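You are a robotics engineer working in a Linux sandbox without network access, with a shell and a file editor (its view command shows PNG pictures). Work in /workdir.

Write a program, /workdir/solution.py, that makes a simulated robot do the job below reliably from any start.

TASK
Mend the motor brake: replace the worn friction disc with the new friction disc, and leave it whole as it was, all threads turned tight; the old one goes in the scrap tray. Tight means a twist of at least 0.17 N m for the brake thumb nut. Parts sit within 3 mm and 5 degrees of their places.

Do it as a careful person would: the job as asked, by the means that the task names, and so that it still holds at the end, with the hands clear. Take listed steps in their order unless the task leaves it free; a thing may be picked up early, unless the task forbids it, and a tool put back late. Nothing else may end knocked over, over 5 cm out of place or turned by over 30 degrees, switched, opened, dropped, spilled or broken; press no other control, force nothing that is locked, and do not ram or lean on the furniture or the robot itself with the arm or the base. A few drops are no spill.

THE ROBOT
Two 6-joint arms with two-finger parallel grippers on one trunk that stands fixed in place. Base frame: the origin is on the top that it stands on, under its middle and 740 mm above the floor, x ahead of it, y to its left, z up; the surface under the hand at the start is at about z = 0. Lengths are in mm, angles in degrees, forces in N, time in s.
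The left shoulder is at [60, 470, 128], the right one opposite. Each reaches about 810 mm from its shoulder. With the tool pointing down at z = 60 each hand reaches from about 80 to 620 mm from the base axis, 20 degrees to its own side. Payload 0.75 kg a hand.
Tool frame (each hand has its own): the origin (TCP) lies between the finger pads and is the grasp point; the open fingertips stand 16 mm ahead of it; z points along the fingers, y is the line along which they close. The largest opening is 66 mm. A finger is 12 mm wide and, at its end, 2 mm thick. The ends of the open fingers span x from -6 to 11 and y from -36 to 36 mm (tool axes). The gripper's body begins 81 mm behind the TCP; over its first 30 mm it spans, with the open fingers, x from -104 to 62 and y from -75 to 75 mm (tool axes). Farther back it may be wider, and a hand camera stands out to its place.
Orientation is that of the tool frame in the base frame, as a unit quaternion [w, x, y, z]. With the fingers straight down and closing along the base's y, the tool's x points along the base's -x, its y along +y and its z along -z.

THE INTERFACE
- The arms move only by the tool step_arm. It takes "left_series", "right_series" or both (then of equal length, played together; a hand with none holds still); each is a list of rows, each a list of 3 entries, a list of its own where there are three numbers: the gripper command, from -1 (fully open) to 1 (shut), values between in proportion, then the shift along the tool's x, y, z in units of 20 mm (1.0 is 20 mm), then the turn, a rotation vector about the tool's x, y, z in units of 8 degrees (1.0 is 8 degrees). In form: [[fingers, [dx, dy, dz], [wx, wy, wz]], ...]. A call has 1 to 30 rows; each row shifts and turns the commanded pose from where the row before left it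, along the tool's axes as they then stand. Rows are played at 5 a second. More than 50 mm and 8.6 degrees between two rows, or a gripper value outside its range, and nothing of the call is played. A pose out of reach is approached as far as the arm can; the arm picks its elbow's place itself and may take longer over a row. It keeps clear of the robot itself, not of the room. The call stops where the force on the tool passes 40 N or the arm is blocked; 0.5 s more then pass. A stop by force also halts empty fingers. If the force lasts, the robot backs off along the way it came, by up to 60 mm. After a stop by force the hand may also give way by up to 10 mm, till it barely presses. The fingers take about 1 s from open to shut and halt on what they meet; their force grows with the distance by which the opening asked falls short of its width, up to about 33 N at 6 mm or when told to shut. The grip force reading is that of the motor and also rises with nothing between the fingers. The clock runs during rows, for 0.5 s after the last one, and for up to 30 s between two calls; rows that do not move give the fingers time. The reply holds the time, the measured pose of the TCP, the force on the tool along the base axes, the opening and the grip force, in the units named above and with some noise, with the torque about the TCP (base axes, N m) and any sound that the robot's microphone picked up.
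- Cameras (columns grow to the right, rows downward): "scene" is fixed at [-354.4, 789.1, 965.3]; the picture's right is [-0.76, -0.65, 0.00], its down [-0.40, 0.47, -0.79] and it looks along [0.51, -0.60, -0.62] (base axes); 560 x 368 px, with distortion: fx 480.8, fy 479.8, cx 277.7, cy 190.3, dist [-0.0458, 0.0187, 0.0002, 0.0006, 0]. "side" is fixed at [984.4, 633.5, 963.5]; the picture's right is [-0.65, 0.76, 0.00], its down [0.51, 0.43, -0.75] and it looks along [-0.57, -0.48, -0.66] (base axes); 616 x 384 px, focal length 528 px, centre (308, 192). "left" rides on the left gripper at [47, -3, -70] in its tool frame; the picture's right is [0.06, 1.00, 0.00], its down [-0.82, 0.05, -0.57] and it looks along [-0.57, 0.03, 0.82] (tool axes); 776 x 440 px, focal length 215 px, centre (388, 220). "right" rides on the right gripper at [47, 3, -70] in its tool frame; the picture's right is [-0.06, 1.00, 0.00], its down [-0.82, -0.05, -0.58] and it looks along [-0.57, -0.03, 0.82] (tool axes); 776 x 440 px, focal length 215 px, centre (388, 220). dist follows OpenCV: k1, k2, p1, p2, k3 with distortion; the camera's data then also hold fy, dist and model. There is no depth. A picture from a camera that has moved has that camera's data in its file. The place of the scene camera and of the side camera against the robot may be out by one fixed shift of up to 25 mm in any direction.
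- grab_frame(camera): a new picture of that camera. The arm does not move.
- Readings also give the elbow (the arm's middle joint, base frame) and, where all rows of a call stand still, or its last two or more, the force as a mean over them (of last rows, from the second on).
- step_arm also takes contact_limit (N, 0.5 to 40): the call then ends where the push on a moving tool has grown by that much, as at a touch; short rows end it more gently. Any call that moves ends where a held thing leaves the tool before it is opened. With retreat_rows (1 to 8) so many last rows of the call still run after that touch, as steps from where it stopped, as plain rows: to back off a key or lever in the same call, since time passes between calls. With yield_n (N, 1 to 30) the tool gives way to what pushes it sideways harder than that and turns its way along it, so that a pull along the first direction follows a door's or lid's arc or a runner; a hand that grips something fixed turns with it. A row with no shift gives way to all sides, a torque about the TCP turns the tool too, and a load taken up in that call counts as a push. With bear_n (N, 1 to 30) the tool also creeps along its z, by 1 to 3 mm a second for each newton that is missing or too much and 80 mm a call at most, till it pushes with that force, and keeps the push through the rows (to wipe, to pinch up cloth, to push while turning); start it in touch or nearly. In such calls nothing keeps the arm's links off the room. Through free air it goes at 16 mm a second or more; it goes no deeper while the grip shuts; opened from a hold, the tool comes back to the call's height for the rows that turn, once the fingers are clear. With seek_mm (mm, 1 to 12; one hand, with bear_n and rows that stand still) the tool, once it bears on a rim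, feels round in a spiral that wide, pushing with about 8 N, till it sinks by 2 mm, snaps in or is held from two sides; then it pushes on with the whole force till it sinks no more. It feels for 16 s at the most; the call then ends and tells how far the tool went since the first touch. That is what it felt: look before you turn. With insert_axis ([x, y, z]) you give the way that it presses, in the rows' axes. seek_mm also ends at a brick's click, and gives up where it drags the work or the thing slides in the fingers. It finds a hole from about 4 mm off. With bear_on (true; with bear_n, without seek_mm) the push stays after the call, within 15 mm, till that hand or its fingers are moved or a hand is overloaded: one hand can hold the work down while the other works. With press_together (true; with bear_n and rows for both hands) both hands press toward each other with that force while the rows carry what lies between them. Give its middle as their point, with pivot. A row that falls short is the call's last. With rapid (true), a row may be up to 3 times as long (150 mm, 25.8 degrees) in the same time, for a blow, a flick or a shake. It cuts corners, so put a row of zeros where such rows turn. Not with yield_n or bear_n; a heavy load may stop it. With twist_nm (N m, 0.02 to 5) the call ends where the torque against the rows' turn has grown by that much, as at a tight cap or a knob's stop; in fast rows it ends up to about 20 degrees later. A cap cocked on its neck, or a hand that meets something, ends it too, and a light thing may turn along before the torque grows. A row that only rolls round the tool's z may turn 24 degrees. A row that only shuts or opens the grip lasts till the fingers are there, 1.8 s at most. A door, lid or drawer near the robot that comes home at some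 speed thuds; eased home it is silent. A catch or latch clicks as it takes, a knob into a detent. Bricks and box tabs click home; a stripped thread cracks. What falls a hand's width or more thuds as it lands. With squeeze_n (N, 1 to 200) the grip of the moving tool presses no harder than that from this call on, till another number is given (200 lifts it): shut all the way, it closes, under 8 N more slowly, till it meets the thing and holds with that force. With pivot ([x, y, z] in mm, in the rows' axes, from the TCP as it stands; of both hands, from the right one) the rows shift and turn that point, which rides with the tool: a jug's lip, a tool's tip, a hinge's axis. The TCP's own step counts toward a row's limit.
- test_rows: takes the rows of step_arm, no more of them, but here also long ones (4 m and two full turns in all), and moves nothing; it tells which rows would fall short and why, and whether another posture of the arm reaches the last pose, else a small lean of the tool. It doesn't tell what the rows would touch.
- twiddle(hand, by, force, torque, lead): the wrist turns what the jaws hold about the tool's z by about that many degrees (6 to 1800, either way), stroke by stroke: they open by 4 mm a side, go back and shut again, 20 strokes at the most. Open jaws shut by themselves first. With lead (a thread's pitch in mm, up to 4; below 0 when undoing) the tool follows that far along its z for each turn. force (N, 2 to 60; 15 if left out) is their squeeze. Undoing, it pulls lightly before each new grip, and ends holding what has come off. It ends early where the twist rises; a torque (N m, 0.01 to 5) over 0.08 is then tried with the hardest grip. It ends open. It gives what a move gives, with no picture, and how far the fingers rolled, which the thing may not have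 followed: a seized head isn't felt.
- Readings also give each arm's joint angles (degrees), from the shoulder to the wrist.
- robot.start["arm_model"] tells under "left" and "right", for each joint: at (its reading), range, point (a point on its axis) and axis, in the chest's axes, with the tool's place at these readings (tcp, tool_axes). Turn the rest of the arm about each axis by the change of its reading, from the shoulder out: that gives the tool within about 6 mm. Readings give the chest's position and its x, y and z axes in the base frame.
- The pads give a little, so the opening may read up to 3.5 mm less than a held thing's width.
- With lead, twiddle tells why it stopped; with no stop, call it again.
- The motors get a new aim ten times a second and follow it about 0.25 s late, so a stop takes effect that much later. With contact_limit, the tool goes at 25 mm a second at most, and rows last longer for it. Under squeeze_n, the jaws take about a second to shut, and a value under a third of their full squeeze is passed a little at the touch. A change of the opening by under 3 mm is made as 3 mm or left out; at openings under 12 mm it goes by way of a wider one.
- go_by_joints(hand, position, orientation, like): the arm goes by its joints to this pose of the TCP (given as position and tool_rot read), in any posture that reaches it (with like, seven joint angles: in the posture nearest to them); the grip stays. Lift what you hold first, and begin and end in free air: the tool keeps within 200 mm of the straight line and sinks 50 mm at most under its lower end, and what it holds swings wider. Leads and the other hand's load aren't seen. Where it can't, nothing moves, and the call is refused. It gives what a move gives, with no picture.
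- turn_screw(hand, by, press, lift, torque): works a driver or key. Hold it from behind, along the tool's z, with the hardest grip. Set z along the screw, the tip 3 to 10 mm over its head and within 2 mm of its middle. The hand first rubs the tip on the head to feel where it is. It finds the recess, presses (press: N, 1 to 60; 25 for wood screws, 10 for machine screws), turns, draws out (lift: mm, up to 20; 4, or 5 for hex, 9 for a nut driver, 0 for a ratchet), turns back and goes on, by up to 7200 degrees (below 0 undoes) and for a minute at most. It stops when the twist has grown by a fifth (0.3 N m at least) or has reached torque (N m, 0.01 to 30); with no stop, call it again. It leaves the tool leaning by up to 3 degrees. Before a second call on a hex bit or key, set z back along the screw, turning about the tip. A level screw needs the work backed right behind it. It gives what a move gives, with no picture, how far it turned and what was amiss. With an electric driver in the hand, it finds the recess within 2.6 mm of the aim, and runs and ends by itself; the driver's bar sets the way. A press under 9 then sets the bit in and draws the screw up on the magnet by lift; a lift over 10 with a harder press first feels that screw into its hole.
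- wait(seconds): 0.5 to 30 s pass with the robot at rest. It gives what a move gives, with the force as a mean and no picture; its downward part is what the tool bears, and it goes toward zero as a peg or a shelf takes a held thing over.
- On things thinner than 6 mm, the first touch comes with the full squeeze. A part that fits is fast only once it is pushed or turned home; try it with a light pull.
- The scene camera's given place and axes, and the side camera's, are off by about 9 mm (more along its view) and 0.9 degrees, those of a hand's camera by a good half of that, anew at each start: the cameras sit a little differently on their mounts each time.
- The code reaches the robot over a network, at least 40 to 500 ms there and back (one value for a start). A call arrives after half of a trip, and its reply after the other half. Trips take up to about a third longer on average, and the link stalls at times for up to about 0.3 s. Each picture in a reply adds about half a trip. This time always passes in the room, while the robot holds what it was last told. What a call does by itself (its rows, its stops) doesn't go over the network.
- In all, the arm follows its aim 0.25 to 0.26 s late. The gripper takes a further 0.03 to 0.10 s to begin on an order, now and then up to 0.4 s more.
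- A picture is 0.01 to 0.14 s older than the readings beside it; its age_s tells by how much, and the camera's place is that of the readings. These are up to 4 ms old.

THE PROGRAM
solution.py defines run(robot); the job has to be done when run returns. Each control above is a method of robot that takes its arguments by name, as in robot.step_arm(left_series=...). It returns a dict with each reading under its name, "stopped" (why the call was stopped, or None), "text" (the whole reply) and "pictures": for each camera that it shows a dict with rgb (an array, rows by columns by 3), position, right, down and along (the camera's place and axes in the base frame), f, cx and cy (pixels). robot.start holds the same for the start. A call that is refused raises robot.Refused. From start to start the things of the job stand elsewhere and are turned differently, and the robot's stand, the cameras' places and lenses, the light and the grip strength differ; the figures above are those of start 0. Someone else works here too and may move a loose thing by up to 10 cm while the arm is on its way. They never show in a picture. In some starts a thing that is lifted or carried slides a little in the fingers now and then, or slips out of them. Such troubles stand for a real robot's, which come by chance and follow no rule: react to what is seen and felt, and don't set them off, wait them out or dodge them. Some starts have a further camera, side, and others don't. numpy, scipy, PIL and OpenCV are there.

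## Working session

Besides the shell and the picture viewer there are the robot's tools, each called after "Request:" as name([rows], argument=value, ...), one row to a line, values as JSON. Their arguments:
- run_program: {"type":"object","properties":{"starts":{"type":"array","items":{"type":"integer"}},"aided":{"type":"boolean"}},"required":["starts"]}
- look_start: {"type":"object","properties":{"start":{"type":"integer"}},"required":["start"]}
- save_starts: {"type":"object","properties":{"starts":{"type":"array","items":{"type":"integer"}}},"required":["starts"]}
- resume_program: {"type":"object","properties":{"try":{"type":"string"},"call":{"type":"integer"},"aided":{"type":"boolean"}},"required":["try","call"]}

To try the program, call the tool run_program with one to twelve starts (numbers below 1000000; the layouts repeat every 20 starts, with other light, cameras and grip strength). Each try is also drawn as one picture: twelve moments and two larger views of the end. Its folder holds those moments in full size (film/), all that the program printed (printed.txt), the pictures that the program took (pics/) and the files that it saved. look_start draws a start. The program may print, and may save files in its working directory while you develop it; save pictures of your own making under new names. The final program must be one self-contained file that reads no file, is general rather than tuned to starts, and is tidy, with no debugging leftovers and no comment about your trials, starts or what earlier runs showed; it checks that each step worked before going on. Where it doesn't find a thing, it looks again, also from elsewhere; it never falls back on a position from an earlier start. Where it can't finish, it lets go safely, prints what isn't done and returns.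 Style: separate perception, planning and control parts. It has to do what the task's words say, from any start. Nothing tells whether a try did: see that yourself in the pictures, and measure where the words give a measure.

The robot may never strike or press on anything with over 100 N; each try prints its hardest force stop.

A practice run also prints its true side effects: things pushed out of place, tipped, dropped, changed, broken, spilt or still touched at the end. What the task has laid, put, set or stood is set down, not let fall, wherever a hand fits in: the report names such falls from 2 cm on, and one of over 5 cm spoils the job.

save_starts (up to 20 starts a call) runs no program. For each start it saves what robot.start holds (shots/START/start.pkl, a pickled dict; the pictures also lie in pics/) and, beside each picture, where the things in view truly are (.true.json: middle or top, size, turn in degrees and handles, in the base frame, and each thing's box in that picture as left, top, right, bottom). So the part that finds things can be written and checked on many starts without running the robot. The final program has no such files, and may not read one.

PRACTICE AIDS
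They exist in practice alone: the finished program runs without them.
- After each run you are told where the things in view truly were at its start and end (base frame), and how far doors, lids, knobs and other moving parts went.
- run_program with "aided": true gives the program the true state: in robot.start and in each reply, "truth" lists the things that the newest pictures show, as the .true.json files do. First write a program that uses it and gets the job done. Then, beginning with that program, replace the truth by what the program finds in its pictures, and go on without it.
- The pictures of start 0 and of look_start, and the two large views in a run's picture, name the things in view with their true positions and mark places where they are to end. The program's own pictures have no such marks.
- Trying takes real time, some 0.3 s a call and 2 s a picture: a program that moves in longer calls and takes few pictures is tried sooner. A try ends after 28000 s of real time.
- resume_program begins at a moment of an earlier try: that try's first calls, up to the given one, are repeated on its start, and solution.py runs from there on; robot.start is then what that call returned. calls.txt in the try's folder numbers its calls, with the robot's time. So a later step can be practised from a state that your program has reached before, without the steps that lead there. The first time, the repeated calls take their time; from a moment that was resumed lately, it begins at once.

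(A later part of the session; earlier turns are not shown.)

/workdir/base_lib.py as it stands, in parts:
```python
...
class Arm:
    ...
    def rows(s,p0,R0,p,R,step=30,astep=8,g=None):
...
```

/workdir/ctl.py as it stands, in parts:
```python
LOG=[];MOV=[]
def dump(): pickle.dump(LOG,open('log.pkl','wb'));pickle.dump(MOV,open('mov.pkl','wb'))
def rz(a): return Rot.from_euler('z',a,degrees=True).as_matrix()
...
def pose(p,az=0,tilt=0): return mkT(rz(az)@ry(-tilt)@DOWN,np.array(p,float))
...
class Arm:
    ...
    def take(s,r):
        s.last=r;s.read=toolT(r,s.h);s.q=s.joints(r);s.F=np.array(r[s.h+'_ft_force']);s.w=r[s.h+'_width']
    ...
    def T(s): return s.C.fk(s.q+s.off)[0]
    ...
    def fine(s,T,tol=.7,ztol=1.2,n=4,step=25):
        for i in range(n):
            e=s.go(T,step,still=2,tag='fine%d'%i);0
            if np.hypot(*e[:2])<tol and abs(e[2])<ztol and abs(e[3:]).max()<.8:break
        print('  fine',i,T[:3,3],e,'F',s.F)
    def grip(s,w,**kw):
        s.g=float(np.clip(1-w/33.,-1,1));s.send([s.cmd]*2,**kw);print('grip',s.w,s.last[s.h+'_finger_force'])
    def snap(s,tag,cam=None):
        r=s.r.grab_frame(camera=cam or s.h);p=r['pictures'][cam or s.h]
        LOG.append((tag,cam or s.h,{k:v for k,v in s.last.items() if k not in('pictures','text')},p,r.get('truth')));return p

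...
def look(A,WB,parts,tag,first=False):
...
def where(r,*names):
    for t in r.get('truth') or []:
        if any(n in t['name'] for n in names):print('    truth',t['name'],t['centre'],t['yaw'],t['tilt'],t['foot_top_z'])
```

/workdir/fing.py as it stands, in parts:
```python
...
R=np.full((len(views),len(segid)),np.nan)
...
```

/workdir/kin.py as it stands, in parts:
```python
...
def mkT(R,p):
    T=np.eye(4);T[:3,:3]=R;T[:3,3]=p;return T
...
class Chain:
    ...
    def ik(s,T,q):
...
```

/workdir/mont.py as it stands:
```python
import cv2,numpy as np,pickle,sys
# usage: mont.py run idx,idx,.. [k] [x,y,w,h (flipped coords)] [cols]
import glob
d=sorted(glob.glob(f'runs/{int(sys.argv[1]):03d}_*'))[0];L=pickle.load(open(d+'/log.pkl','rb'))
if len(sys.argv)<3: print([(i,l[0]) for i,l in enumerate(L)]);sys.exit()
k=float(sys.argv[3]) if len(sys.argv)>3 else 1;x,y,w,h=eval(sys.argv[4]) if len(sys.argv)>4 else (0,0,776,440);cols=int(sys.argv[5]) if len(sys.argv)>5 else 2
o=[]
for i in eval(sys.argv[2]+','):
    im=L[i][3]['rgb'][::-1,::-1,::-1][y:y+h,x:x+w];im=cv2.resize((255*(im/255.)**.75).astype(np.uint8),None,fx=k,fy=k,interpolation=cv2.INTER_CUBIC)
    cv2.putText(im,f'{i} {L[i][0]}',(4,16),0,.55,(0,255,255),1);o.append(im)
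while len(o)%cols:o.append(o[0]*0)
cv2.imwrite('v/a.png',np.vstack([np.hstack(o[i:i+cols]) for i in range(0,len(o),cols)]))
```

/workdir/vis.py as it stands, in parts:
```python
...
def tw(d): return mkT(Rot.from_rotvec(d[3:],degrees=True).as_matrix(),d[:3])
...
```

View /workdir/v/a.png

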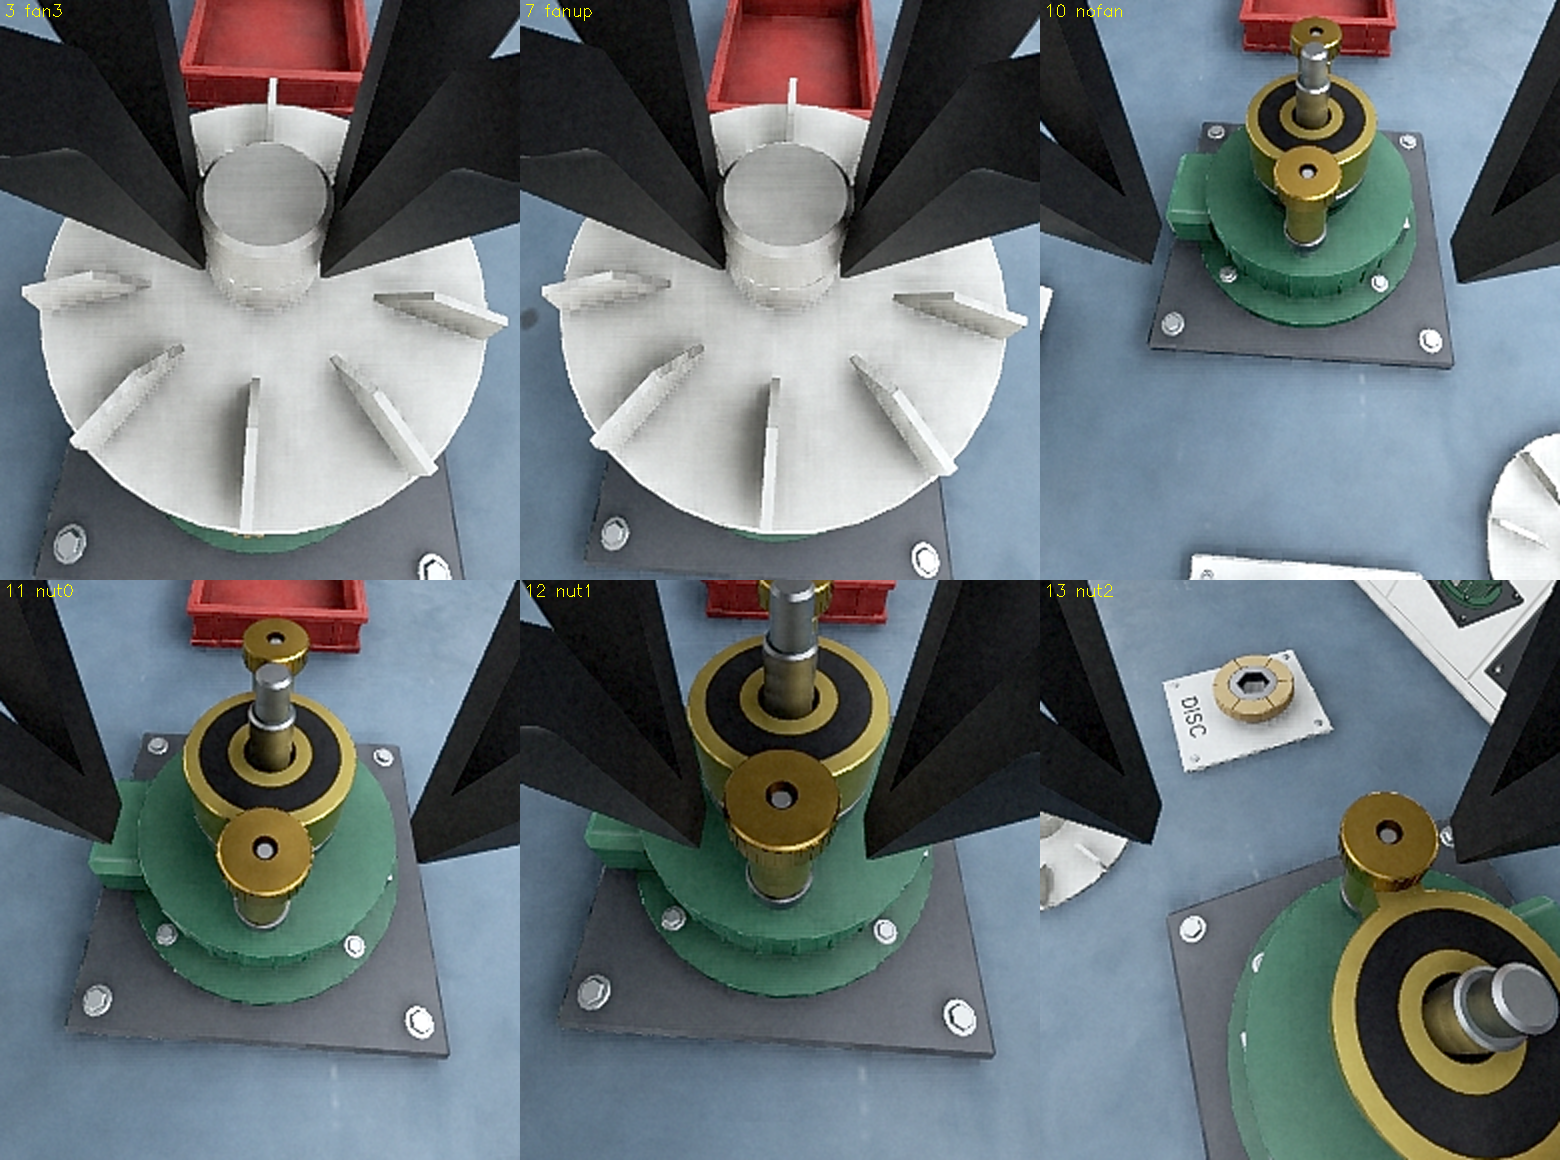

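```bash
cd /workdir; cat >> ctl.py <<'E'
def G(w): return float(np.clip(1-w/33.,-1,1))
def roll(A,deg,g=None,**kw):
    n=int(np.ceil(abs(deg)/23));g=A.g if g is None else g
    return [[g,[0,0,0],[0,0,deg/n/8]]]*n+[[g,[0,0,0],[0,0,0]]]*2
def raw(A,rows,**kw):
    A.take(A.r.step_arm(**{A.h+'_series':rows},**kw))
    for g,d,w in rows:A.cmd=A.cmd@tw(np.r_[np.array(d)*20,np.array(w)*8])
    A.g=rows[-1][0]
    if A.last['stopped']:
        print('STOP',A.last['stopped'])
        if 'now the measured' in A.last['stopped']:A.cmd=A.read.copy()
    A.cq=A.C.ik(A.cmd,A.q)
Z=lambda g:[[g,[0,0,0],[0,0,0]]]
def fan_off(robot,L,R,B,WB):
    R.go(pose([200,-300,200],90))
    L.go(pose(B+[0,70,190],-90),still=2);look(L,WB,'fmad+-','fan0',True)
    L.fine(pose(B+[0,0,182],-90));look(L,WB,'fmad+-','fan1')
    L.grip(42);L.fine(pose(B+[0,0,152],-90))
    L.grip(0);L.go(pose(B+[0,0,185],-90),step=5)
    L.go(pose([160,160,185],-90));L.fine(pose([160,160,40],-90));L.go(pose([160,160,27],-90),step=4,still=2)
    L.grip(42);L.go(pose([160,160,90],-90));L.grip(66)
    L.go(pose([160,160,180],-90))
def tz(A): return A.last[A.h+'_ft_torque'][2]
E
cat > exp6.py <<'E'
def run(robot):
    try: go(robot)
    finally: dump()
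def go(robot):
    L=Arm(robot,'left'); R=Arm(robot,'right');B=np.array([295,0,0.]);WB=mkT(np.eye(3),B)
    fan_off(robot,L,R,B,WB)
    L.go(pose(B+[0,90,170],-90),still=2);look(L,WB,'mad+-','nofan')
    L.fine(pose(B+[0,41,150],-90));look(L,WB,'mad+-','nut0')
    L.grip(34);L.fine(pose(B+[0,41,122.5],-90));L.snap('nut1')
    raw(L,roll(L,50));L.snap('nutA')
    raw(L,Z(1)*2);print(L.w,L.T[:3,3])
    for k in range(5):
        raw(L,[[1,[0,0,0],[0,0,-2/8]]]);print('undo',L.cq[5]-L.q[5],tz(L))
    raw(L,roll(L,-90));L.snap('nutB');print(L.w,L.T[:3,3],L.F,tz(L))
    z=122.5
    for i in range(30):
        raw(L,Z(G(34))+roll(L,100,G(34))+Z(1)+roll(L,-100,1))
        r=robot.grab_frame(camera='left') if i%3==2 else None
        print(i,L.last['time_s'],L.w,L.T[:3,3],L.F,tz(L))
        if r:
            where(r,'nut');L.snap('turn%d'%i);nz=[t for t in r['truth'] if 'nut' in t['name'] and t['centre'][1]>0][0]['centre'][2]
            if L.w<15:break
            L.grip(34);L.fine(pose(B+[0,41,nz+13.5],-40))
E
(cat kin.py; tail -n +2 vis.py; cat ctl.py exp6.py) > solution.py
```

```text
(no output)
```

Request:
run_program(starts=[0], aided=true)

```text
start 0: the program ran to its end; ended at 254 s after 121 calls; force stops 0; side effects: none; picture: runs/007_start0/film.png
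truly, at the start (base frame, mm): new friction disc middle [295.0, 200.0, 17.0], turned -76.0 degrees; brake armature middle [295.0, 0.0, 71.0], turned -90.0 degrees; brake magnet middle [295.0, 0.0, 89.0], turned -90.0 degrees; brake thumb nut middle [295.0, 41.0, 109.0], turned -90.0 degrees; brake thumb nut middle [295.0, -41.0, 109.0], turned -90.0 degrees; white brake fan middle [295.0, 0.0, 138.0], turned -90.0 degrees; worn friction disc middle [295.0, 0.0, 63.0], turned -90.0 degrees; scrap top [295.0, -250.0, 5.0], turned -90.0 degrees; scrap tray middle [295.0, -250.0, 18.0], turned -90.0 degrees; brake leaflet middle [513.0, 271.0, 133.0], turned -85.0 degrees
truly, at the end (base frame, mm): new friction disc middle [295.0, 200.0, 17.0], turned -76.0 degrees; brake armature middle [295.0, 0.0, 71.0], turned -90.0 degrees; brake magnet middle [295.0, 0.0, 89.0], turned -90.0 degrees; brake thumb nut middle [295.0, 41.0, 115.0], turned 122.0 degrees; brake thumb nut middle [295.0, -41.0, 109.0], turned -90.0 degrees; white brake fan middle [160.0, 156.0, 16.0], turned -89.0 degrees; worn friction disc middle [295.0, 0.0, 63.0], turned -90.0 degrees; scrap top [295.0, -250.0, 5.0], turned -90.0 degrees; scrap tray middle [295.0, -250.0, 18.0], turned -90.0 degrees; brake leaflet middle [513.0, 271.0, 133.0], turned -85.0 degrees
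41.87 125.98] [-8.1 11.5  0.2] -0.07
13 150.0 22.8 [293.95  41.67 125.99] [-4.6  6.1  3.1] -0.05
14 155.6 22.4 [293.84  41.75 125.99] [-0.2 -2.4  8.7] -0.09
    truth brake thumb nut [295.0, 41.0, 113.0] 64.0 0 [106.0, 120.0]
    truth brake thumb nut [295.0, -41.0, 109.0] -90.0 0 [102.0, 116.0]
grip 34.5 0.1
  fine 0 [295.   41.  126.5] [-0.05  0.08 -0.57  0.12  0.11  0.12] F [  6.2 -10.5   3.6]
15 163.7 22.4 [293.95  42.06 124.68] [ 2.5 -6.4 -0.9] -0.04
16 169.0 22.4 [293.97  41.95 124.9 ] [-1.1 -0.2  0.4] -0.08
17 173.7 22.4 [293.38  42.34 125.49] [ 3.2 -8.6  1.6] -0.05
    truth brake thumb nut [295.0, 41.0, 114.0] 0.0 0 [107.0, 121.0]
    truth brake thumb nut [295.0, -41.0, 109.0] -90.0 0 [102.0, 116.0]
grip 33.5 0.0
  fine 1 [295.   41.  127.5] [-0.45  0.47 -0.1   0.13 -0.12  0.1 ] F [-1.9  4.5  0.9]
18 183.2 22.8 [295.06  40.69 127.69] [-6.  10.9 -0.3] -0.06
19 188.6 22.4 [295.06  40.69 127.9 ] [-1.9  3.   2.7] -0.1
20 193.2 22.4 [295.25  40.18 127.99] [-4.2  8.2  0.8] -0.04
    truth brake thumb nut [295.0, 41.0, 115.0] -62.0 0 [107.0, 122.0]
    truth brake thumb nut [295.0, -41.0, 109.0] -90.0 0 [102.0, 116.0]
grip 33.5 0.0
  fine 1 [295.   41.  128.5] [-0.24 -0.54 -0.76 -0.02  0.15 -0.3 ] F [-1.8  3.6 -5.1]
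21 202.5 22.4 [294.85  40.95 129.43] [-2.4  3.   0.3] -0.05
22 207.2 22.8 [294.86  40.99 130.25] [-2.   2.9  0.3] -0.04
23 211.8 22.6 [296.05  40.27 131.25] [ 4.6 -6.4  0.7] -0.03
    truth brake thumb nut [295.0, 41.0, 115.0] -120.0 1 [107.0, 122.0]
    truth brake thumb nut [295.0, -41.0, 109.0] -90.0 0 [102.0, 116.0]
grip 33.7 0.1
  fine 1 [295.   41.  128.5] [-0.25 -0.51 -0.39  0.02 -0.15 -0.03] F [ 2.7 -3.2  4. ]
24 221.4 22.4 [295.68  40.66 127.33] [-0.4  3.   0.2] -0.02
25 226.0 22.4 [294.36  41.08 126.82] [0.5 0.1 4.2] -0.01
26 231.4 22.8 [294.27  41.08 126.32] [-0.7  0.8  4. ] -0.02
    truth brake thumb nut [295.0, 41.0, 115.0] 178.0 0 [107.0, 122.0]
    truth brake thumb nut [295.0, -41.0, 109.0] -90.0 0 [102.0, 116.0]
grip 33.7 0.0
  fine 1 [295.   41.  128.5] [-0.33 -0.31 -0.68  0.12  0.03 -0.16] F [-2.4  3.8 -5.9]
27 240.4 22.8 [294.87  41.17 129.52] [ 2.2 -6.   0.3] -0.01
28 245.9 22.4 [294.68  41.25 130.52] [ 1.5 -2.8  0.3] -0.03
29 250.7 22.4 [294.96  41.16 131.84] [ 2.9 -5.1 -0.1] -0.03
    truth brake thumb nut [295.0, 41.0, 115.0] 121.0 1 [108.0, 122.0]
    truth brake thumb nut [295.0, -41.0, 109.0] -90.0 0 [102.0, 116.0]
grip 34.3 0.0
  fine 0 [295.   41.  128.5] [ 0.36 -0.05  0.35 -0.22  0.14  0.15] F [ 1.4 -0.5  3.9]
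```

```bash
cd /workdir; tail -n +9 runs/007_start0/printed.txt | grep -v -e "-41.0, 109" -e ^grip | cut -c1-130; python3 mont.py 7
```

```text
look nofan q 0.83 pred-true [ 0.28 -0.05 -1.87] off [ 0.02 -0.42  0.09  1.27 -0.49 -0.77]
  fine 0 [295.  41. 150.] [-0.26 -0.33 -0.35  0.27  0.25 -0.23] F [-7.9 15.4 -5.1]
look nut0 q 0.82 pred-true [-0.07  0.36  1.14] off [-0.01 -0.38  0.25  1.36 -0.75 -0.77]
  fine 3 [295.   41.  122.5] [-1.3   0.51 -2.07  0.1   0.38 -0.07] F [-3.2  6.8 -5.5]
22.8 [294.08  40.67 121.52]
undo 0.8536448164568213 -0.18
undo 0.8556869832153211 -0.15
undo 0.7821776223953947 -0.15
undo 0.5513545369112478 -0.13
undo 0.6684587550952017 -0.05
22.8 [295.38  40.85 122.01] [-2.8  6.4 -2. ] -0.07
0 67.2 22.4 [295.39  40.81 122.5 ] [ 0.8 -0.9 -0.5] -0.04
1 71.7 22.4 [295.46  40.57 123.04] [ 5.1 -7.6  2.2] -0.06
2 77.2 22.4 [295.46  40.58 123.52] [-0.7  3.  -0.6] -0.07
    truth brake thumb nut [295.0, 41.0, 110.0] -52.0 0 [103.0, 117.0]
  fine 0 [295.   41.  123.5] [ 0.37 -0.33  0.82 -0.13 -0.13 -0.01] F [ 0.4  0.2 -1.9]
3 84.8 22.8 [294.46  41.2  124.5 ] [ 3.8 -7.5  2.4] 0.0
4 90.2 22.6 [294.86  40.9  124.79] [-1.8  3.1  0.6] -0.03
5 94.5 22.3 [294.86  41.45 125.19] [-0.7  1.6 -0.3] -0.07
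    truth brake thumb nut [295.0, 41.0, 110.0] -113.0 0 [103.0, 117.0]
  fine 1 [295.   41.  123.5] [ 0.28  0.36 -0.28  0.12  0.12  0.27] F [-1.4  2.7  0. ]
6 103.4 22.4 [295.67  40.45 123.43] [0.3 0.3 3.4] -0.05
7 108.6 22.6 [294.9   40.57 123.3 ] [1.9 0.3 4.9] -0.04
8 113.7 22.8 [295.36  40.19 123.22] [-1.5  3.7  1.5] -0.08
    truth brake thumb nut [295.0, 41.0, 111.0] -174.0 0 [104.0, 118.0]
  fine 3 [295.   41.  124.5] [-0.14 -0.94  0.92 -0.01 -0.06 -0.2 ] F [-3.6  5.2 -5.6]
9 126.0 22.4 [294.88  41.16 126.34] [-2.6  4.6 -0.6] -0.08
10 131.0 22.4 [294.82  41.11 125.84] [ 1.2 -3.2  0.1] -0.03
11 135.6 22.4 [294.64  41.19 126.72] [-1.6  1.6 -0.4] -0.05
    truth brake thumb nut [295.0, 41.0, 112.0] 127.0 0 [105.0, 119.0]
  fine 1 [295.   41.  125.5] [ 0.58 -0.02 -0.09  0.05  0.03  0.07] F [-8.6 14.4 -4.1]
12 144.6 22.6 [293.55  41.87 125.98] [-8.1 11.5  0.2] -0.07
13 150.0 22.8 [293.95  41.67 125.99] [-4.6  6.1  3.1] -0.05
14 155.6 22.4 [293.84  41.75 125.99] [-0.2 -2.4  8.7] -0.09
    truth brake thumb nut [295.0, 41.0, 113.0] 64.0 0 [106.0, 120.0]
  fine 0 [295.   41.  126.5] [-0.05  0.08 -0.57  0.12  0.11  0.12] F [  6.2 -10.5   3.6]
15 163.7 22.4 [293.95  42.06 124.68] [ 2.5 -6.4 -0.9] -0.04
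16 169.0 22.4 [293.97  41.95 124.9 ] [-1.1 -0.2  0.4] -0.08
17 173.7 22.4 [293.38  42.34 125.49] [ 3.2 -8.6  1.6] -0.05
    truth brake thumb nut [295.0, 41.0, 114.0] 0.0 0 [107.0, 121.0]
  fine 1 [295.   41.  127.5] [-0.45  0.47 -0.1   0.13 -0.12  0.1 ] F [-1.9  4.5  0.9]
18 183.2 22.8 [295.06  40.69 127.69] [-6.  10.9 -0.3] -0.06
19 188.6 22.4 [295.06  40.69 127.9 ] [-1.9  3.   2.7] -0.1
20 193.2 22.4 [295.25  40.18 127.99] [-4.2  8.2  0.8] -0.04
    truth brake thumb nut [295.0, 41.0, 115.0] -62.0 0 [107.0, 122.0]
  fine 1 [295.   41.  128.5] [-0.24 -0.54 -0.76 -0.02  0.15 -0.3 ] F [-1.8  3.6 -5.1]
21 202.5 22.4 [294.85  40.95 129.43] [-2.4  3.   0.3] -0.05
22 207.2 22.8 [294.86  40.99 130.25] [-2.   2.9  0.3] -0.04
23 211.8 22.6 [296.05  40.27 131.25] [ 4.6 -6.4  0.7] -0.03
    truth brake thumb nut [295.0, 41.0, 115.0] -120.0 1 [107.0, 122.0]
  fine 1 [295.   41.  128.5] [-0.25 -0.51 -0.39  0.02 -0.15 -0.03] F [ 2.7 -3.2  4. ]
24 221.4 22.4 [295.68  40.66 127.33] [-0.4  3.   0.2] -0.02
25 226.0 22.4 [294.36  41.08 126.82] [0.5 0.1 4.2] -0.01
26 231.4 22.8 [294.27  41.08 126.32] [-0.7  0.8  4. ] -0.02
    truth brake thumb nut [295.0, 41.0, 115.0] 178.0 0 [107.0, 122.0]
  fine 1 [295.   41.  128.5] [-0.33 -0.31 -0.68  0.12  0.03 -0.16] F [-2.4  3.8 -5.9]
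27 240.4 22.8 [294.87  41.17 129.52] [ 2.2 -6.   0.3] -0.01
28 245.9 22.4 [294.68  41.25 130.52] [ 1.5 -2.8  0.3] -0.03
29 250.7 22.4 [294.96  41.16 131.84] [ 2.9 -5.1 -0.1] -0.03
    truth brake thumb nut [295.0, 41.0, 115.0] 121.0 1 [108.0, 122.0]
  fine 0 [295.   41.  128.5] [ 0.36 -0.05  0.35 -0.22  0.14  0.15] F [ 1.4 -0.5  3.9]
[(0, 'fan0'), (1, 'fan1'), (2, 'nofan'), (3, 'nut0'), (4, 'nut1'), (5, 'nutA'), (6, 'nutB'), (7, 'turn2'), (8, 'turn5'), (9, 'turn8'), (10, 'turn11'), (11, 'turn14'), (12, 'turn17'), (13, 'turn20'), (14, 'turn23'), (15, 'turn26'), (16, 'turn29')]
```

```bash
cd /workdir; cat >> ctl.py <<'E'
def nut_off(A,B,WB,sg,parts,park):
    az=-90*sg;N=B+[0,41*sg,0]
    A.go(pose(N+[0,49*sg,170],az),still=2);look(A,WB,parts,'nofan',sg<0)
    A.fine(pose(N+[0,0,150],az));look(A,WB,parts,'nut0')
    A.grip(34);A.fine(pose(N+[0,0,122.5],az))
    for i in range(7):
        if i:A.grip(34)
        A.fine(pose(N+[0,0,122.5+i*.85],az-52),n=2)
        raw(A,Z(1)+roll(A,-104,1)+Z(G(34))+roll(A,104,G(34))+Z(1)+roll(A,-104,1));raw(A,Z(G(34))+roll(A,104,G(34))+Z(1)+roll(A,-104,1))
    A.grip(34);A.fine(pose(N+[0,0,128],az));A.grip(0);A.go(pose(N+[0,0,150],az),step=5,still=2);A.snap('nutheld')
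    put(A,park,az,13.5+7,34,'nut')
def put(A,park,az,z,w,name):
    A.go(pose(A.T[:3,3]*[1,1,0]+[0,0,180],az));A.go(pose([*park,180],az));A.fine(pose([*park,z+12],az));A.go(pose([*park,z-2],az),step=4,still=2);print('put',A.T[:3,3],A.F)
    A.grip(w);A.go(pose([*park,z+30],az),step=10);A.grip(66);A.snap(name+'parked');where(A.r.grab_frame(camera=A.h),name);A.go(pose([*park,180],az))
def lift(A,B,WB,az,parts,z,name):
    A.go(pose(B+rz(az)@[-50,0,175],az),still=2);look(A,WB,parts,name+'0')
    A.fine(pose(B+[0,0,150],az));look(A,WB,parts,name+'1')
    A.fine(pose(B+[0,0,z+18],az));look(A,WB,parts,name+'2');A.fine(pose(B+[0,0,z],az));A.grip(0);A.snap(name+'held')
    for h in(10,25,45,65,85):
        print(h,A.go(pose(B+[0,0,z+h],az),step=5,still=2),A.F,A.w);A.snap(name+'up');where(dict(truth=LOG[-1][4]),name)
E
cat > exp7.py <<'E'
def run(robot):
    try: go(robot)
    finally: dump()
def go(robot):
    L=Arm(robot,'left'); R=Arm(robot,'right');B=np.array([295,0,0.]);WB=mkT(np.eye(3),B)
    fan_off(robot,L,R,B,WB)
    nut_off(L,B,WB,1,'mad+-',(230,290));L.go(pose([200,300,200],-90))
    nut_off(R,B,WB,-1,'mad-',(180,-200));R.go(pose([200,-300,200],90))
    print('=====')
    lift(L,B,WB,-90,'mad',102,'magnet');put(L,(300,330),-90,26,66,'magnet');L.go(pose([200,300,200],-90))
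    lift(R,B,WB,90,'ad',83,'armature');put(R,(150,-120),90,16,66,'armature')
    lift(R,B,WB,90,'d',75,'worn');put(R,(295,-250),90,22,66,'worn')
    for A,sg in((R,-1),(L,1)):
        for az,d,z,t in((90,50,175,0),(90,0,160,0),(90,70,110,0),(45,70,110,10),(0,70,100,0),(130,60,130,0)):
            A.go(pose(A.T[:3,3]*[1,1,0]+[0,0,175],-az*sg));A.go(pose(B+rz(-az*sg)@[-d,0,175],-az*sg,t));A.go(pose(B+rz(-az*sg)@[-d,0,z],-az*sg,t),still=3);look(A,WB,'','bare')
        A.go(pose(A.T[:3,3]*[1,1,0]+[0,0,180],-90*sg));A.go(pose([200,300*sg,200],-90*sg))
E
(cat kin.py; tail -n +2 vis.py; cat ctl.py exp7.py) > solution.py
```

```text
(no output)
```

Request:
run_program(starts=[0], aided=true)

```text
start 0: the program ran to its end; ended at 599 s after 302 calls; force stops 0; side effects: none; picture: runs/008_start0/film.png
truly, at the start (base frame, mm): new friction disc middle [295.0, 200.0, 17.0], turned -76.0 degrees; brake armature middle [295.0, 0.0, 71.0], turned -90.0 degrees; brake magnet middle [295.0, 0.0, 89.0], turned -90.0 degrees; brake thumb nut middle [295.0, 41.0, 109.0], turned -90.0 degrees; brake thumb nut middle [295.0, -41.0, 109.0], turned -90.0 degrees; white brake fan middle [295.0, 0.0, 138.0], turned -90.0 degrees; worn friction disc middle [295.0, 0.0, 63.0], turned -90.0 degrees; scrap top [295.0, -250.0, 5.0], turned -90.0 degrees; scrap tray middle [295.0, -250.0, 18.0], turned -90.0 degrees; brake leaflet middle [513.0, 271.0, 133.0], turned -85.0 degrees
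truly, at the end (base frame, mm): new friction disc middle [295.0, 200.0, 17.0], turned -76.0 degrees; brake armature middle [147.0, -113.0, 4.0], turned -90.0 degrees; brake magnet middle [304.0, 330.0, 13.0], turned -91.0 degrees; brake thumb nut middle [230.0, 289.0, 7.0], turned -74.0 degrees; brake thumb nut middle [179.0, -196.0, 7.0], turned -45.0 degrees; white brake fan middle [160.0, 155.0, 16.0], turned -81.0 degrees; worn friction disc middle [296.0, -248.0, 10.0], turned -90.0 degrees; scrap top [295.0, -250.0, 5.0], turned -90.0 degrees; scrap tray middle [295.0, -250.0, 18.0], turned -90.0 degrees; brake leaflet middle [513.0, 271.0, 133.0], turned -85.0 degrees
 q 0.85 pred-true [-0.76  0.47 -0.71] off [-0.34 -1.54  1.54  2.   -2.06  2.78]
  fine 0 [295.   0. 150.] [-0.14  0.44  0.18  0.05  0.09 -0.08] F [ -8.2 -18.3  -6.4]
look worn1 q 0.84 pred-true [0.45 0.4  0.34] off [-0.36 -1.64  1.79  2.12 -2.14  2.76]
  fine 3 [295.   0.  93.] [-0.75 -0.35 -2.42 -0.3   0.18  0.09] F [ 4.4 10.2  1.6]
look worn2 q 0.73 pred-true [-0.17 -1.43  0.54] off [-0.35 -1.2   1.12  2.22 -1.8   2.64]
  fine 1 [295.   0.  75.] [ 0.5   0.48  1.14 -0.1  -0.12  0.24] F [ -6.6 -14.8  -1.6]
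grip 50.5 32.8
10 [-0.03  0.48 -5.15 -0.21  0.24  0.02] [-0.2  0.  -7.2] 50.5
    truth worn friction disc [295.0, 0.0, 66.0] -90.0 0 [62.0, 71.0]
25 [-0.2  -0.87 -4.04 -0.49  0.17  0.16] [-0.5 -0.6 -5.8] 50.5
    truth worn friction disc [295.0, -2.0, 83.0] -90.0 1 [78.0, 87.0]
45 [ 0.06  0.26  0.77 -0.01 -0.06 -0.11] [-0.8 -2.3 -6.9] 50.5
    truth worn friction disc [295.0, -1.0, 107.0] -90.0 0 [103.0, 112.0]
65 [-0.32  0.16 -0.85 -0.13  0.01  0.01] [-1.2 -1.3 -6.2] 50.5
    truth worn friction disc [295.0, -1.0, 126.0] -90.0 0 [121.0, 130.0]
85 [ 0.14  1.27 -0.3  -0.07  0.09  0.09] [-4.3 -8.8 -1.7] 50.5
    truth worn friction disc [295.0, -1.0, 146.0] -90.0 0 [141.0, 150.0]
  fine 1 [ 295. -250.   34.] [-0.61  0.07 -0.28  0.22  0.08 -0.06] F [-0.2 -1.   3.6]
put [ 295.13 -249.11   23.37] [-1.1  0.2 15.5]
grip 65.3 0.0
grip 65.5 0.0
    truth worn friction disc [296.0, -248.0, 10.0] -90.0 0 [5.0, 14.0]
look bare q 0.82 pred-true [-0.21  1.29 -0.82] off [-0.36 -1.57  1.55  2.01 -2.02  2.75]
look bare q 0.88 pred-true [ 0.15 -0.12  0.48] off [-0.36 -1.33  1.23  2.07 -1.72  2.77]
look bare q 0.84 pred-true [-0.04 -1.07  0.12] off [-0.28 -1.18  1.01  2.02 -1.71  2.64]
look bare q 0.64 pred-true [ 0.76 -1.03 -1.4 ] off [-0.17 -1.14  0.66  2.11 -1.4   2.25]
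look bare q 0.81 pred-true [ 0.26 -0.93  0.67] off [-0.22 -1.08  0.7   2.4  -1.67  2.71]
look bare q 0.41 pred-true [-2.14  3.61  5.32] off [-1.05 -2.02  3.3   3.41 -4.11  1.93]
look bare q 0.87 pred-true [ 0.11 -0.03 -0.73] off [-0.15 -0.86  1.12  1.57 -1.47 -0.99]
look bare q 0.86 pred-true [-0.38 -0.61  0.67] off [-0.3  -1.07  1.62  1.78 -1.83 -1.23]
look bare q 0.91 pred-true [-0.94  1.65 -0.38] off [-0.22 -0.58  0.77  1.62 -1.27 -1.11]
look bare q 0.76 pred-true [ 1.65  1.47 -0.21] off [ 0.12 -0.43  0.5   1.4  -1.09 -0.58]
look bare q 0.85 pred-true [-0.17  0.68  0.51] off [-0.05 -0.43  0.59  1.85 -1.4  -0.93]
look bare q 0.90 pred-true [-2.36 -3.13 -0.01] off [-0.41 -0.85  1.3   1.7  -1.82 -1.34]
```

```bash
cd /workdir; sed -n '/=====/,$p' runs/008_start0/printed.txt | grep -v -e "  fine" -e "look bare"| cut -c1-110 | head -70; python3 mont.py 8
```

```text
=====
look magnet0 q 0.79 pred-true [ 0.29  0.1  -0.06] off [ 0.02 -0.44  0.32  1.34 -0.81 -0.77]
look magnet1 q 0.74 pred-true [-0.64 -0.81  0.56] off [-0.15 -0.82  1.1   1.51 -1.44 -1.04]
look magnet2 q 0.71 pred-true [0.05 0.18 0.39] off [-0.15 -0.97  1.43  1.54 -1.83 -1.05]
grip 57.6 32.1
10 [-0.71  0.23 -5.44  0.57  0.16 -0.05] [-6.2 12.7 -9.3] 57.6
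    truth brake magnet [294.0, 0.0, 97.0] -90.0 0 [84.0, 110.0]
25 [-0.46  0.2  -4.55  0.77  0.32 -0.01] [ -5.7  11.7 -10. ] 57.6
    truth brake magnet [295.0, 0.0, 113.0] -90.0 0 [100.0, 126.0]
45 [-0.45 -0.33 -6.05  0.68  0.32 -0.01] [ -4.5   8.7 -11. ] 57.6
    truth brake magnet [294.0, 0.0, 131.0] -90.0 0 [118.0, 145.0]
65 [-0.34 -0.77 -5.57  0.2   0.21  0.02] [ -3.1   6.6 -11.2] 57.6
    truth brake magnet [294.0, -1.0, 152.0] -90.0 0 [138.0, 165.0]
85 [ 0.2  -0.14 -1.77  0.29  0.23 -0.04] [-11.3  22.3 -13.3] 57.6
    truth brake magnet [295.0, 0.0, 175.0] -90.0 0 [162.0, 189.0]
put [301.18 329.64  24.99] [ 1.6 -1.8  1.6]
grip 66.0 0.0
grip 66.0 0.1
    truth brake magnet [304.0, 330.0, 13.0] -91.0 0 [0.0, 26.0]
look armature0 q 0.84 pred-true [ 0.42 -0.07 -0.08] off [-0.14 -1.29  0.99  1.79 -1.58  3.  ]
look armature1 q 0.85 pred-true [-0.23  1.03  0.76] off [-0.26 -1.75  1.93  1.91 -2.27  2.85]
look armature2 q 0.73 pred-true [ 0.17 -0.89  0.59] off [-0.2  -1.56  1.72  1.9  -2.25  2.83]
grip 57.5 32.4
10 [-0.11 -0.38 -4.29 -0.5   0.26 -0.05] [-1.6 -2.8 -7.5] 57.5
    truth brake armature [295.0, 1.0, 79.0] -90.0 0 [74.0, 83.0]
25 [-0.64  0.2  -5.41 -0.41  0.15  0.05] [-0.2 -0.6 -8. ] 57.5
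    truth brake armature [295.0, 1.0, 92.0] -90.0 0 [88.0, 97.0]
45 [ 0.17  0.12 -1.63 -0.24  0.06 -0.12] [-0.6 -0.3 -8.6] 57.5
    truth brake armature [296.0, 1.0, 116.0] -90.0 0 [112.0, 120.0]
65 [ 0.82  0.59 -0.4  -0.03 -0.08 -0.14] [ 1.8  4.3 -6.1] 57.5
    truth brake armature [296.0, 0.0, 137.0] -90.0 0 [133.0, 142.0]
85 [ 0.91  0.17 -4.77 -0.41  0.21 -0.13] [ -6.9 -13.9  -6.3] 57.5
    truth brake armature [296.0, 0.0, 153.0] -90.0 0 [148.0, 157.0]
put [ 149.84 -120.11   15.29] [-0.8 -1.2  7.2]
grip 65.3 0.0
grip 66.0 0.0
    truth brake armature [147.0, -113.0, 4.0] -90.0 0 [0.0, 8.0]
look worn0 q 0.85 pred-true [-0.76  0.47 -0.71] off [-0.34 -1.54  1.54  2.   -2.06  2.78]
look worn1 q 0.84 pred-true [0.45 0.4  0.34] off [-0.36 -1.64  1.79  2.12 -2.14  2.76]
look worn2 q 0.73 pred-true [-0.17 -1.43  0.54] off [-0.35 -1.2   1.12  2.22 -1.8   2.64]
grip 50.5 32.8
10 [-0.03  0.48 -5.15 -0.21  0.24  0.02] [-0.2  0.  -7.2] 50.5
    truth worn friction disc [295.0, 0.0, 66.0] -90.0 0 [62.0, 71.0]
25 [-0.2  -0.87 -4.04 -0.49  0.17  0.16] [-0.5 -0.6 -5.8] 50.5
    truth worn friction disc [295.0, -2.0, 83.0] -90.0 1 [78.0, 87.0]
45 [ 0.06  0.26  0.77 -0.01 -0.06 -0.11] [-0.8 -2.3 -6.9] 50.5
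    truth worn friction disc [295.0, -1.0, 107.0] -90.0 0 [103.0, 112.0]
65 [-0.32  0.16 -0.85 -0.13  0.01  0.01] [-1.2 -1.3 -6.2] 50.5
    truth worn friction disc [295.0, -1.0, 126.0] -90.0 0 [121.0, 130.0]
85 [ 0.14  1.27 -0.3  -0.07  0.09  0.09] [-4.3 -8.8 -1.7] 50.5
    truth worn friction disc [295.0, -1.0, 146.0] -90.0 0 [141.0, 150.0]
put [ 295.13 -249.11   23.37] [-1.1  0.2 15.5]
grip 65.3 0.0
grip 65.5 0.0
    truth worn friction disc [296.0, -248.0, 10.0] -90.0 0 [5.0, 14.0]
[(0, 'fan0'), (1, 'fan1'), (2, 'nofan'), (3, 'nut0'), (4, 'nutheld'), (5, 'nutparked'), (6, 'nofan'), (7, 'nut0'), (8, 'nutheld'), (9, 'nutparked'), (10, 'magnet0'), (11, 'magnet1'), (12, 'magnet2'), (13, 'magnetheld'), (14, 'magnetup'), (15, 'magnetup'), (16, 'magnetup'), (17, 'magnetup'), (18, 'magnetup'), (19, 'magnetparked'), (20, 'armature0'), (21, 'armature1'), (22, 'armature2'), (23, 'armatureheld'), (24, 'armatureup'), (25, 'armatureup'), (26, 'armatureup'), (27, 'armatureup'), (28, 'armatureup'), (29, 'armatureparked'), (30, 'worn0'), (31, 'worn1'), (32, 'worn2'), (33, 'wornheld'), (34, 'wornup'), (35, 'wornup'), (36, 'wornup'), (37, 'wornup'), (38, 'wornup'), (39, 'wornparked'), (40, 'bare'), (41, 'bare'), (42, 'bare'), (43, 'bare'), (44, 'bare'), (45, 'bare'), (46, 'bare'), (47, 'bare'), (48, 'bare'), (49, 'bare'), (50, 'bare'), (51, 'bare')]
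```

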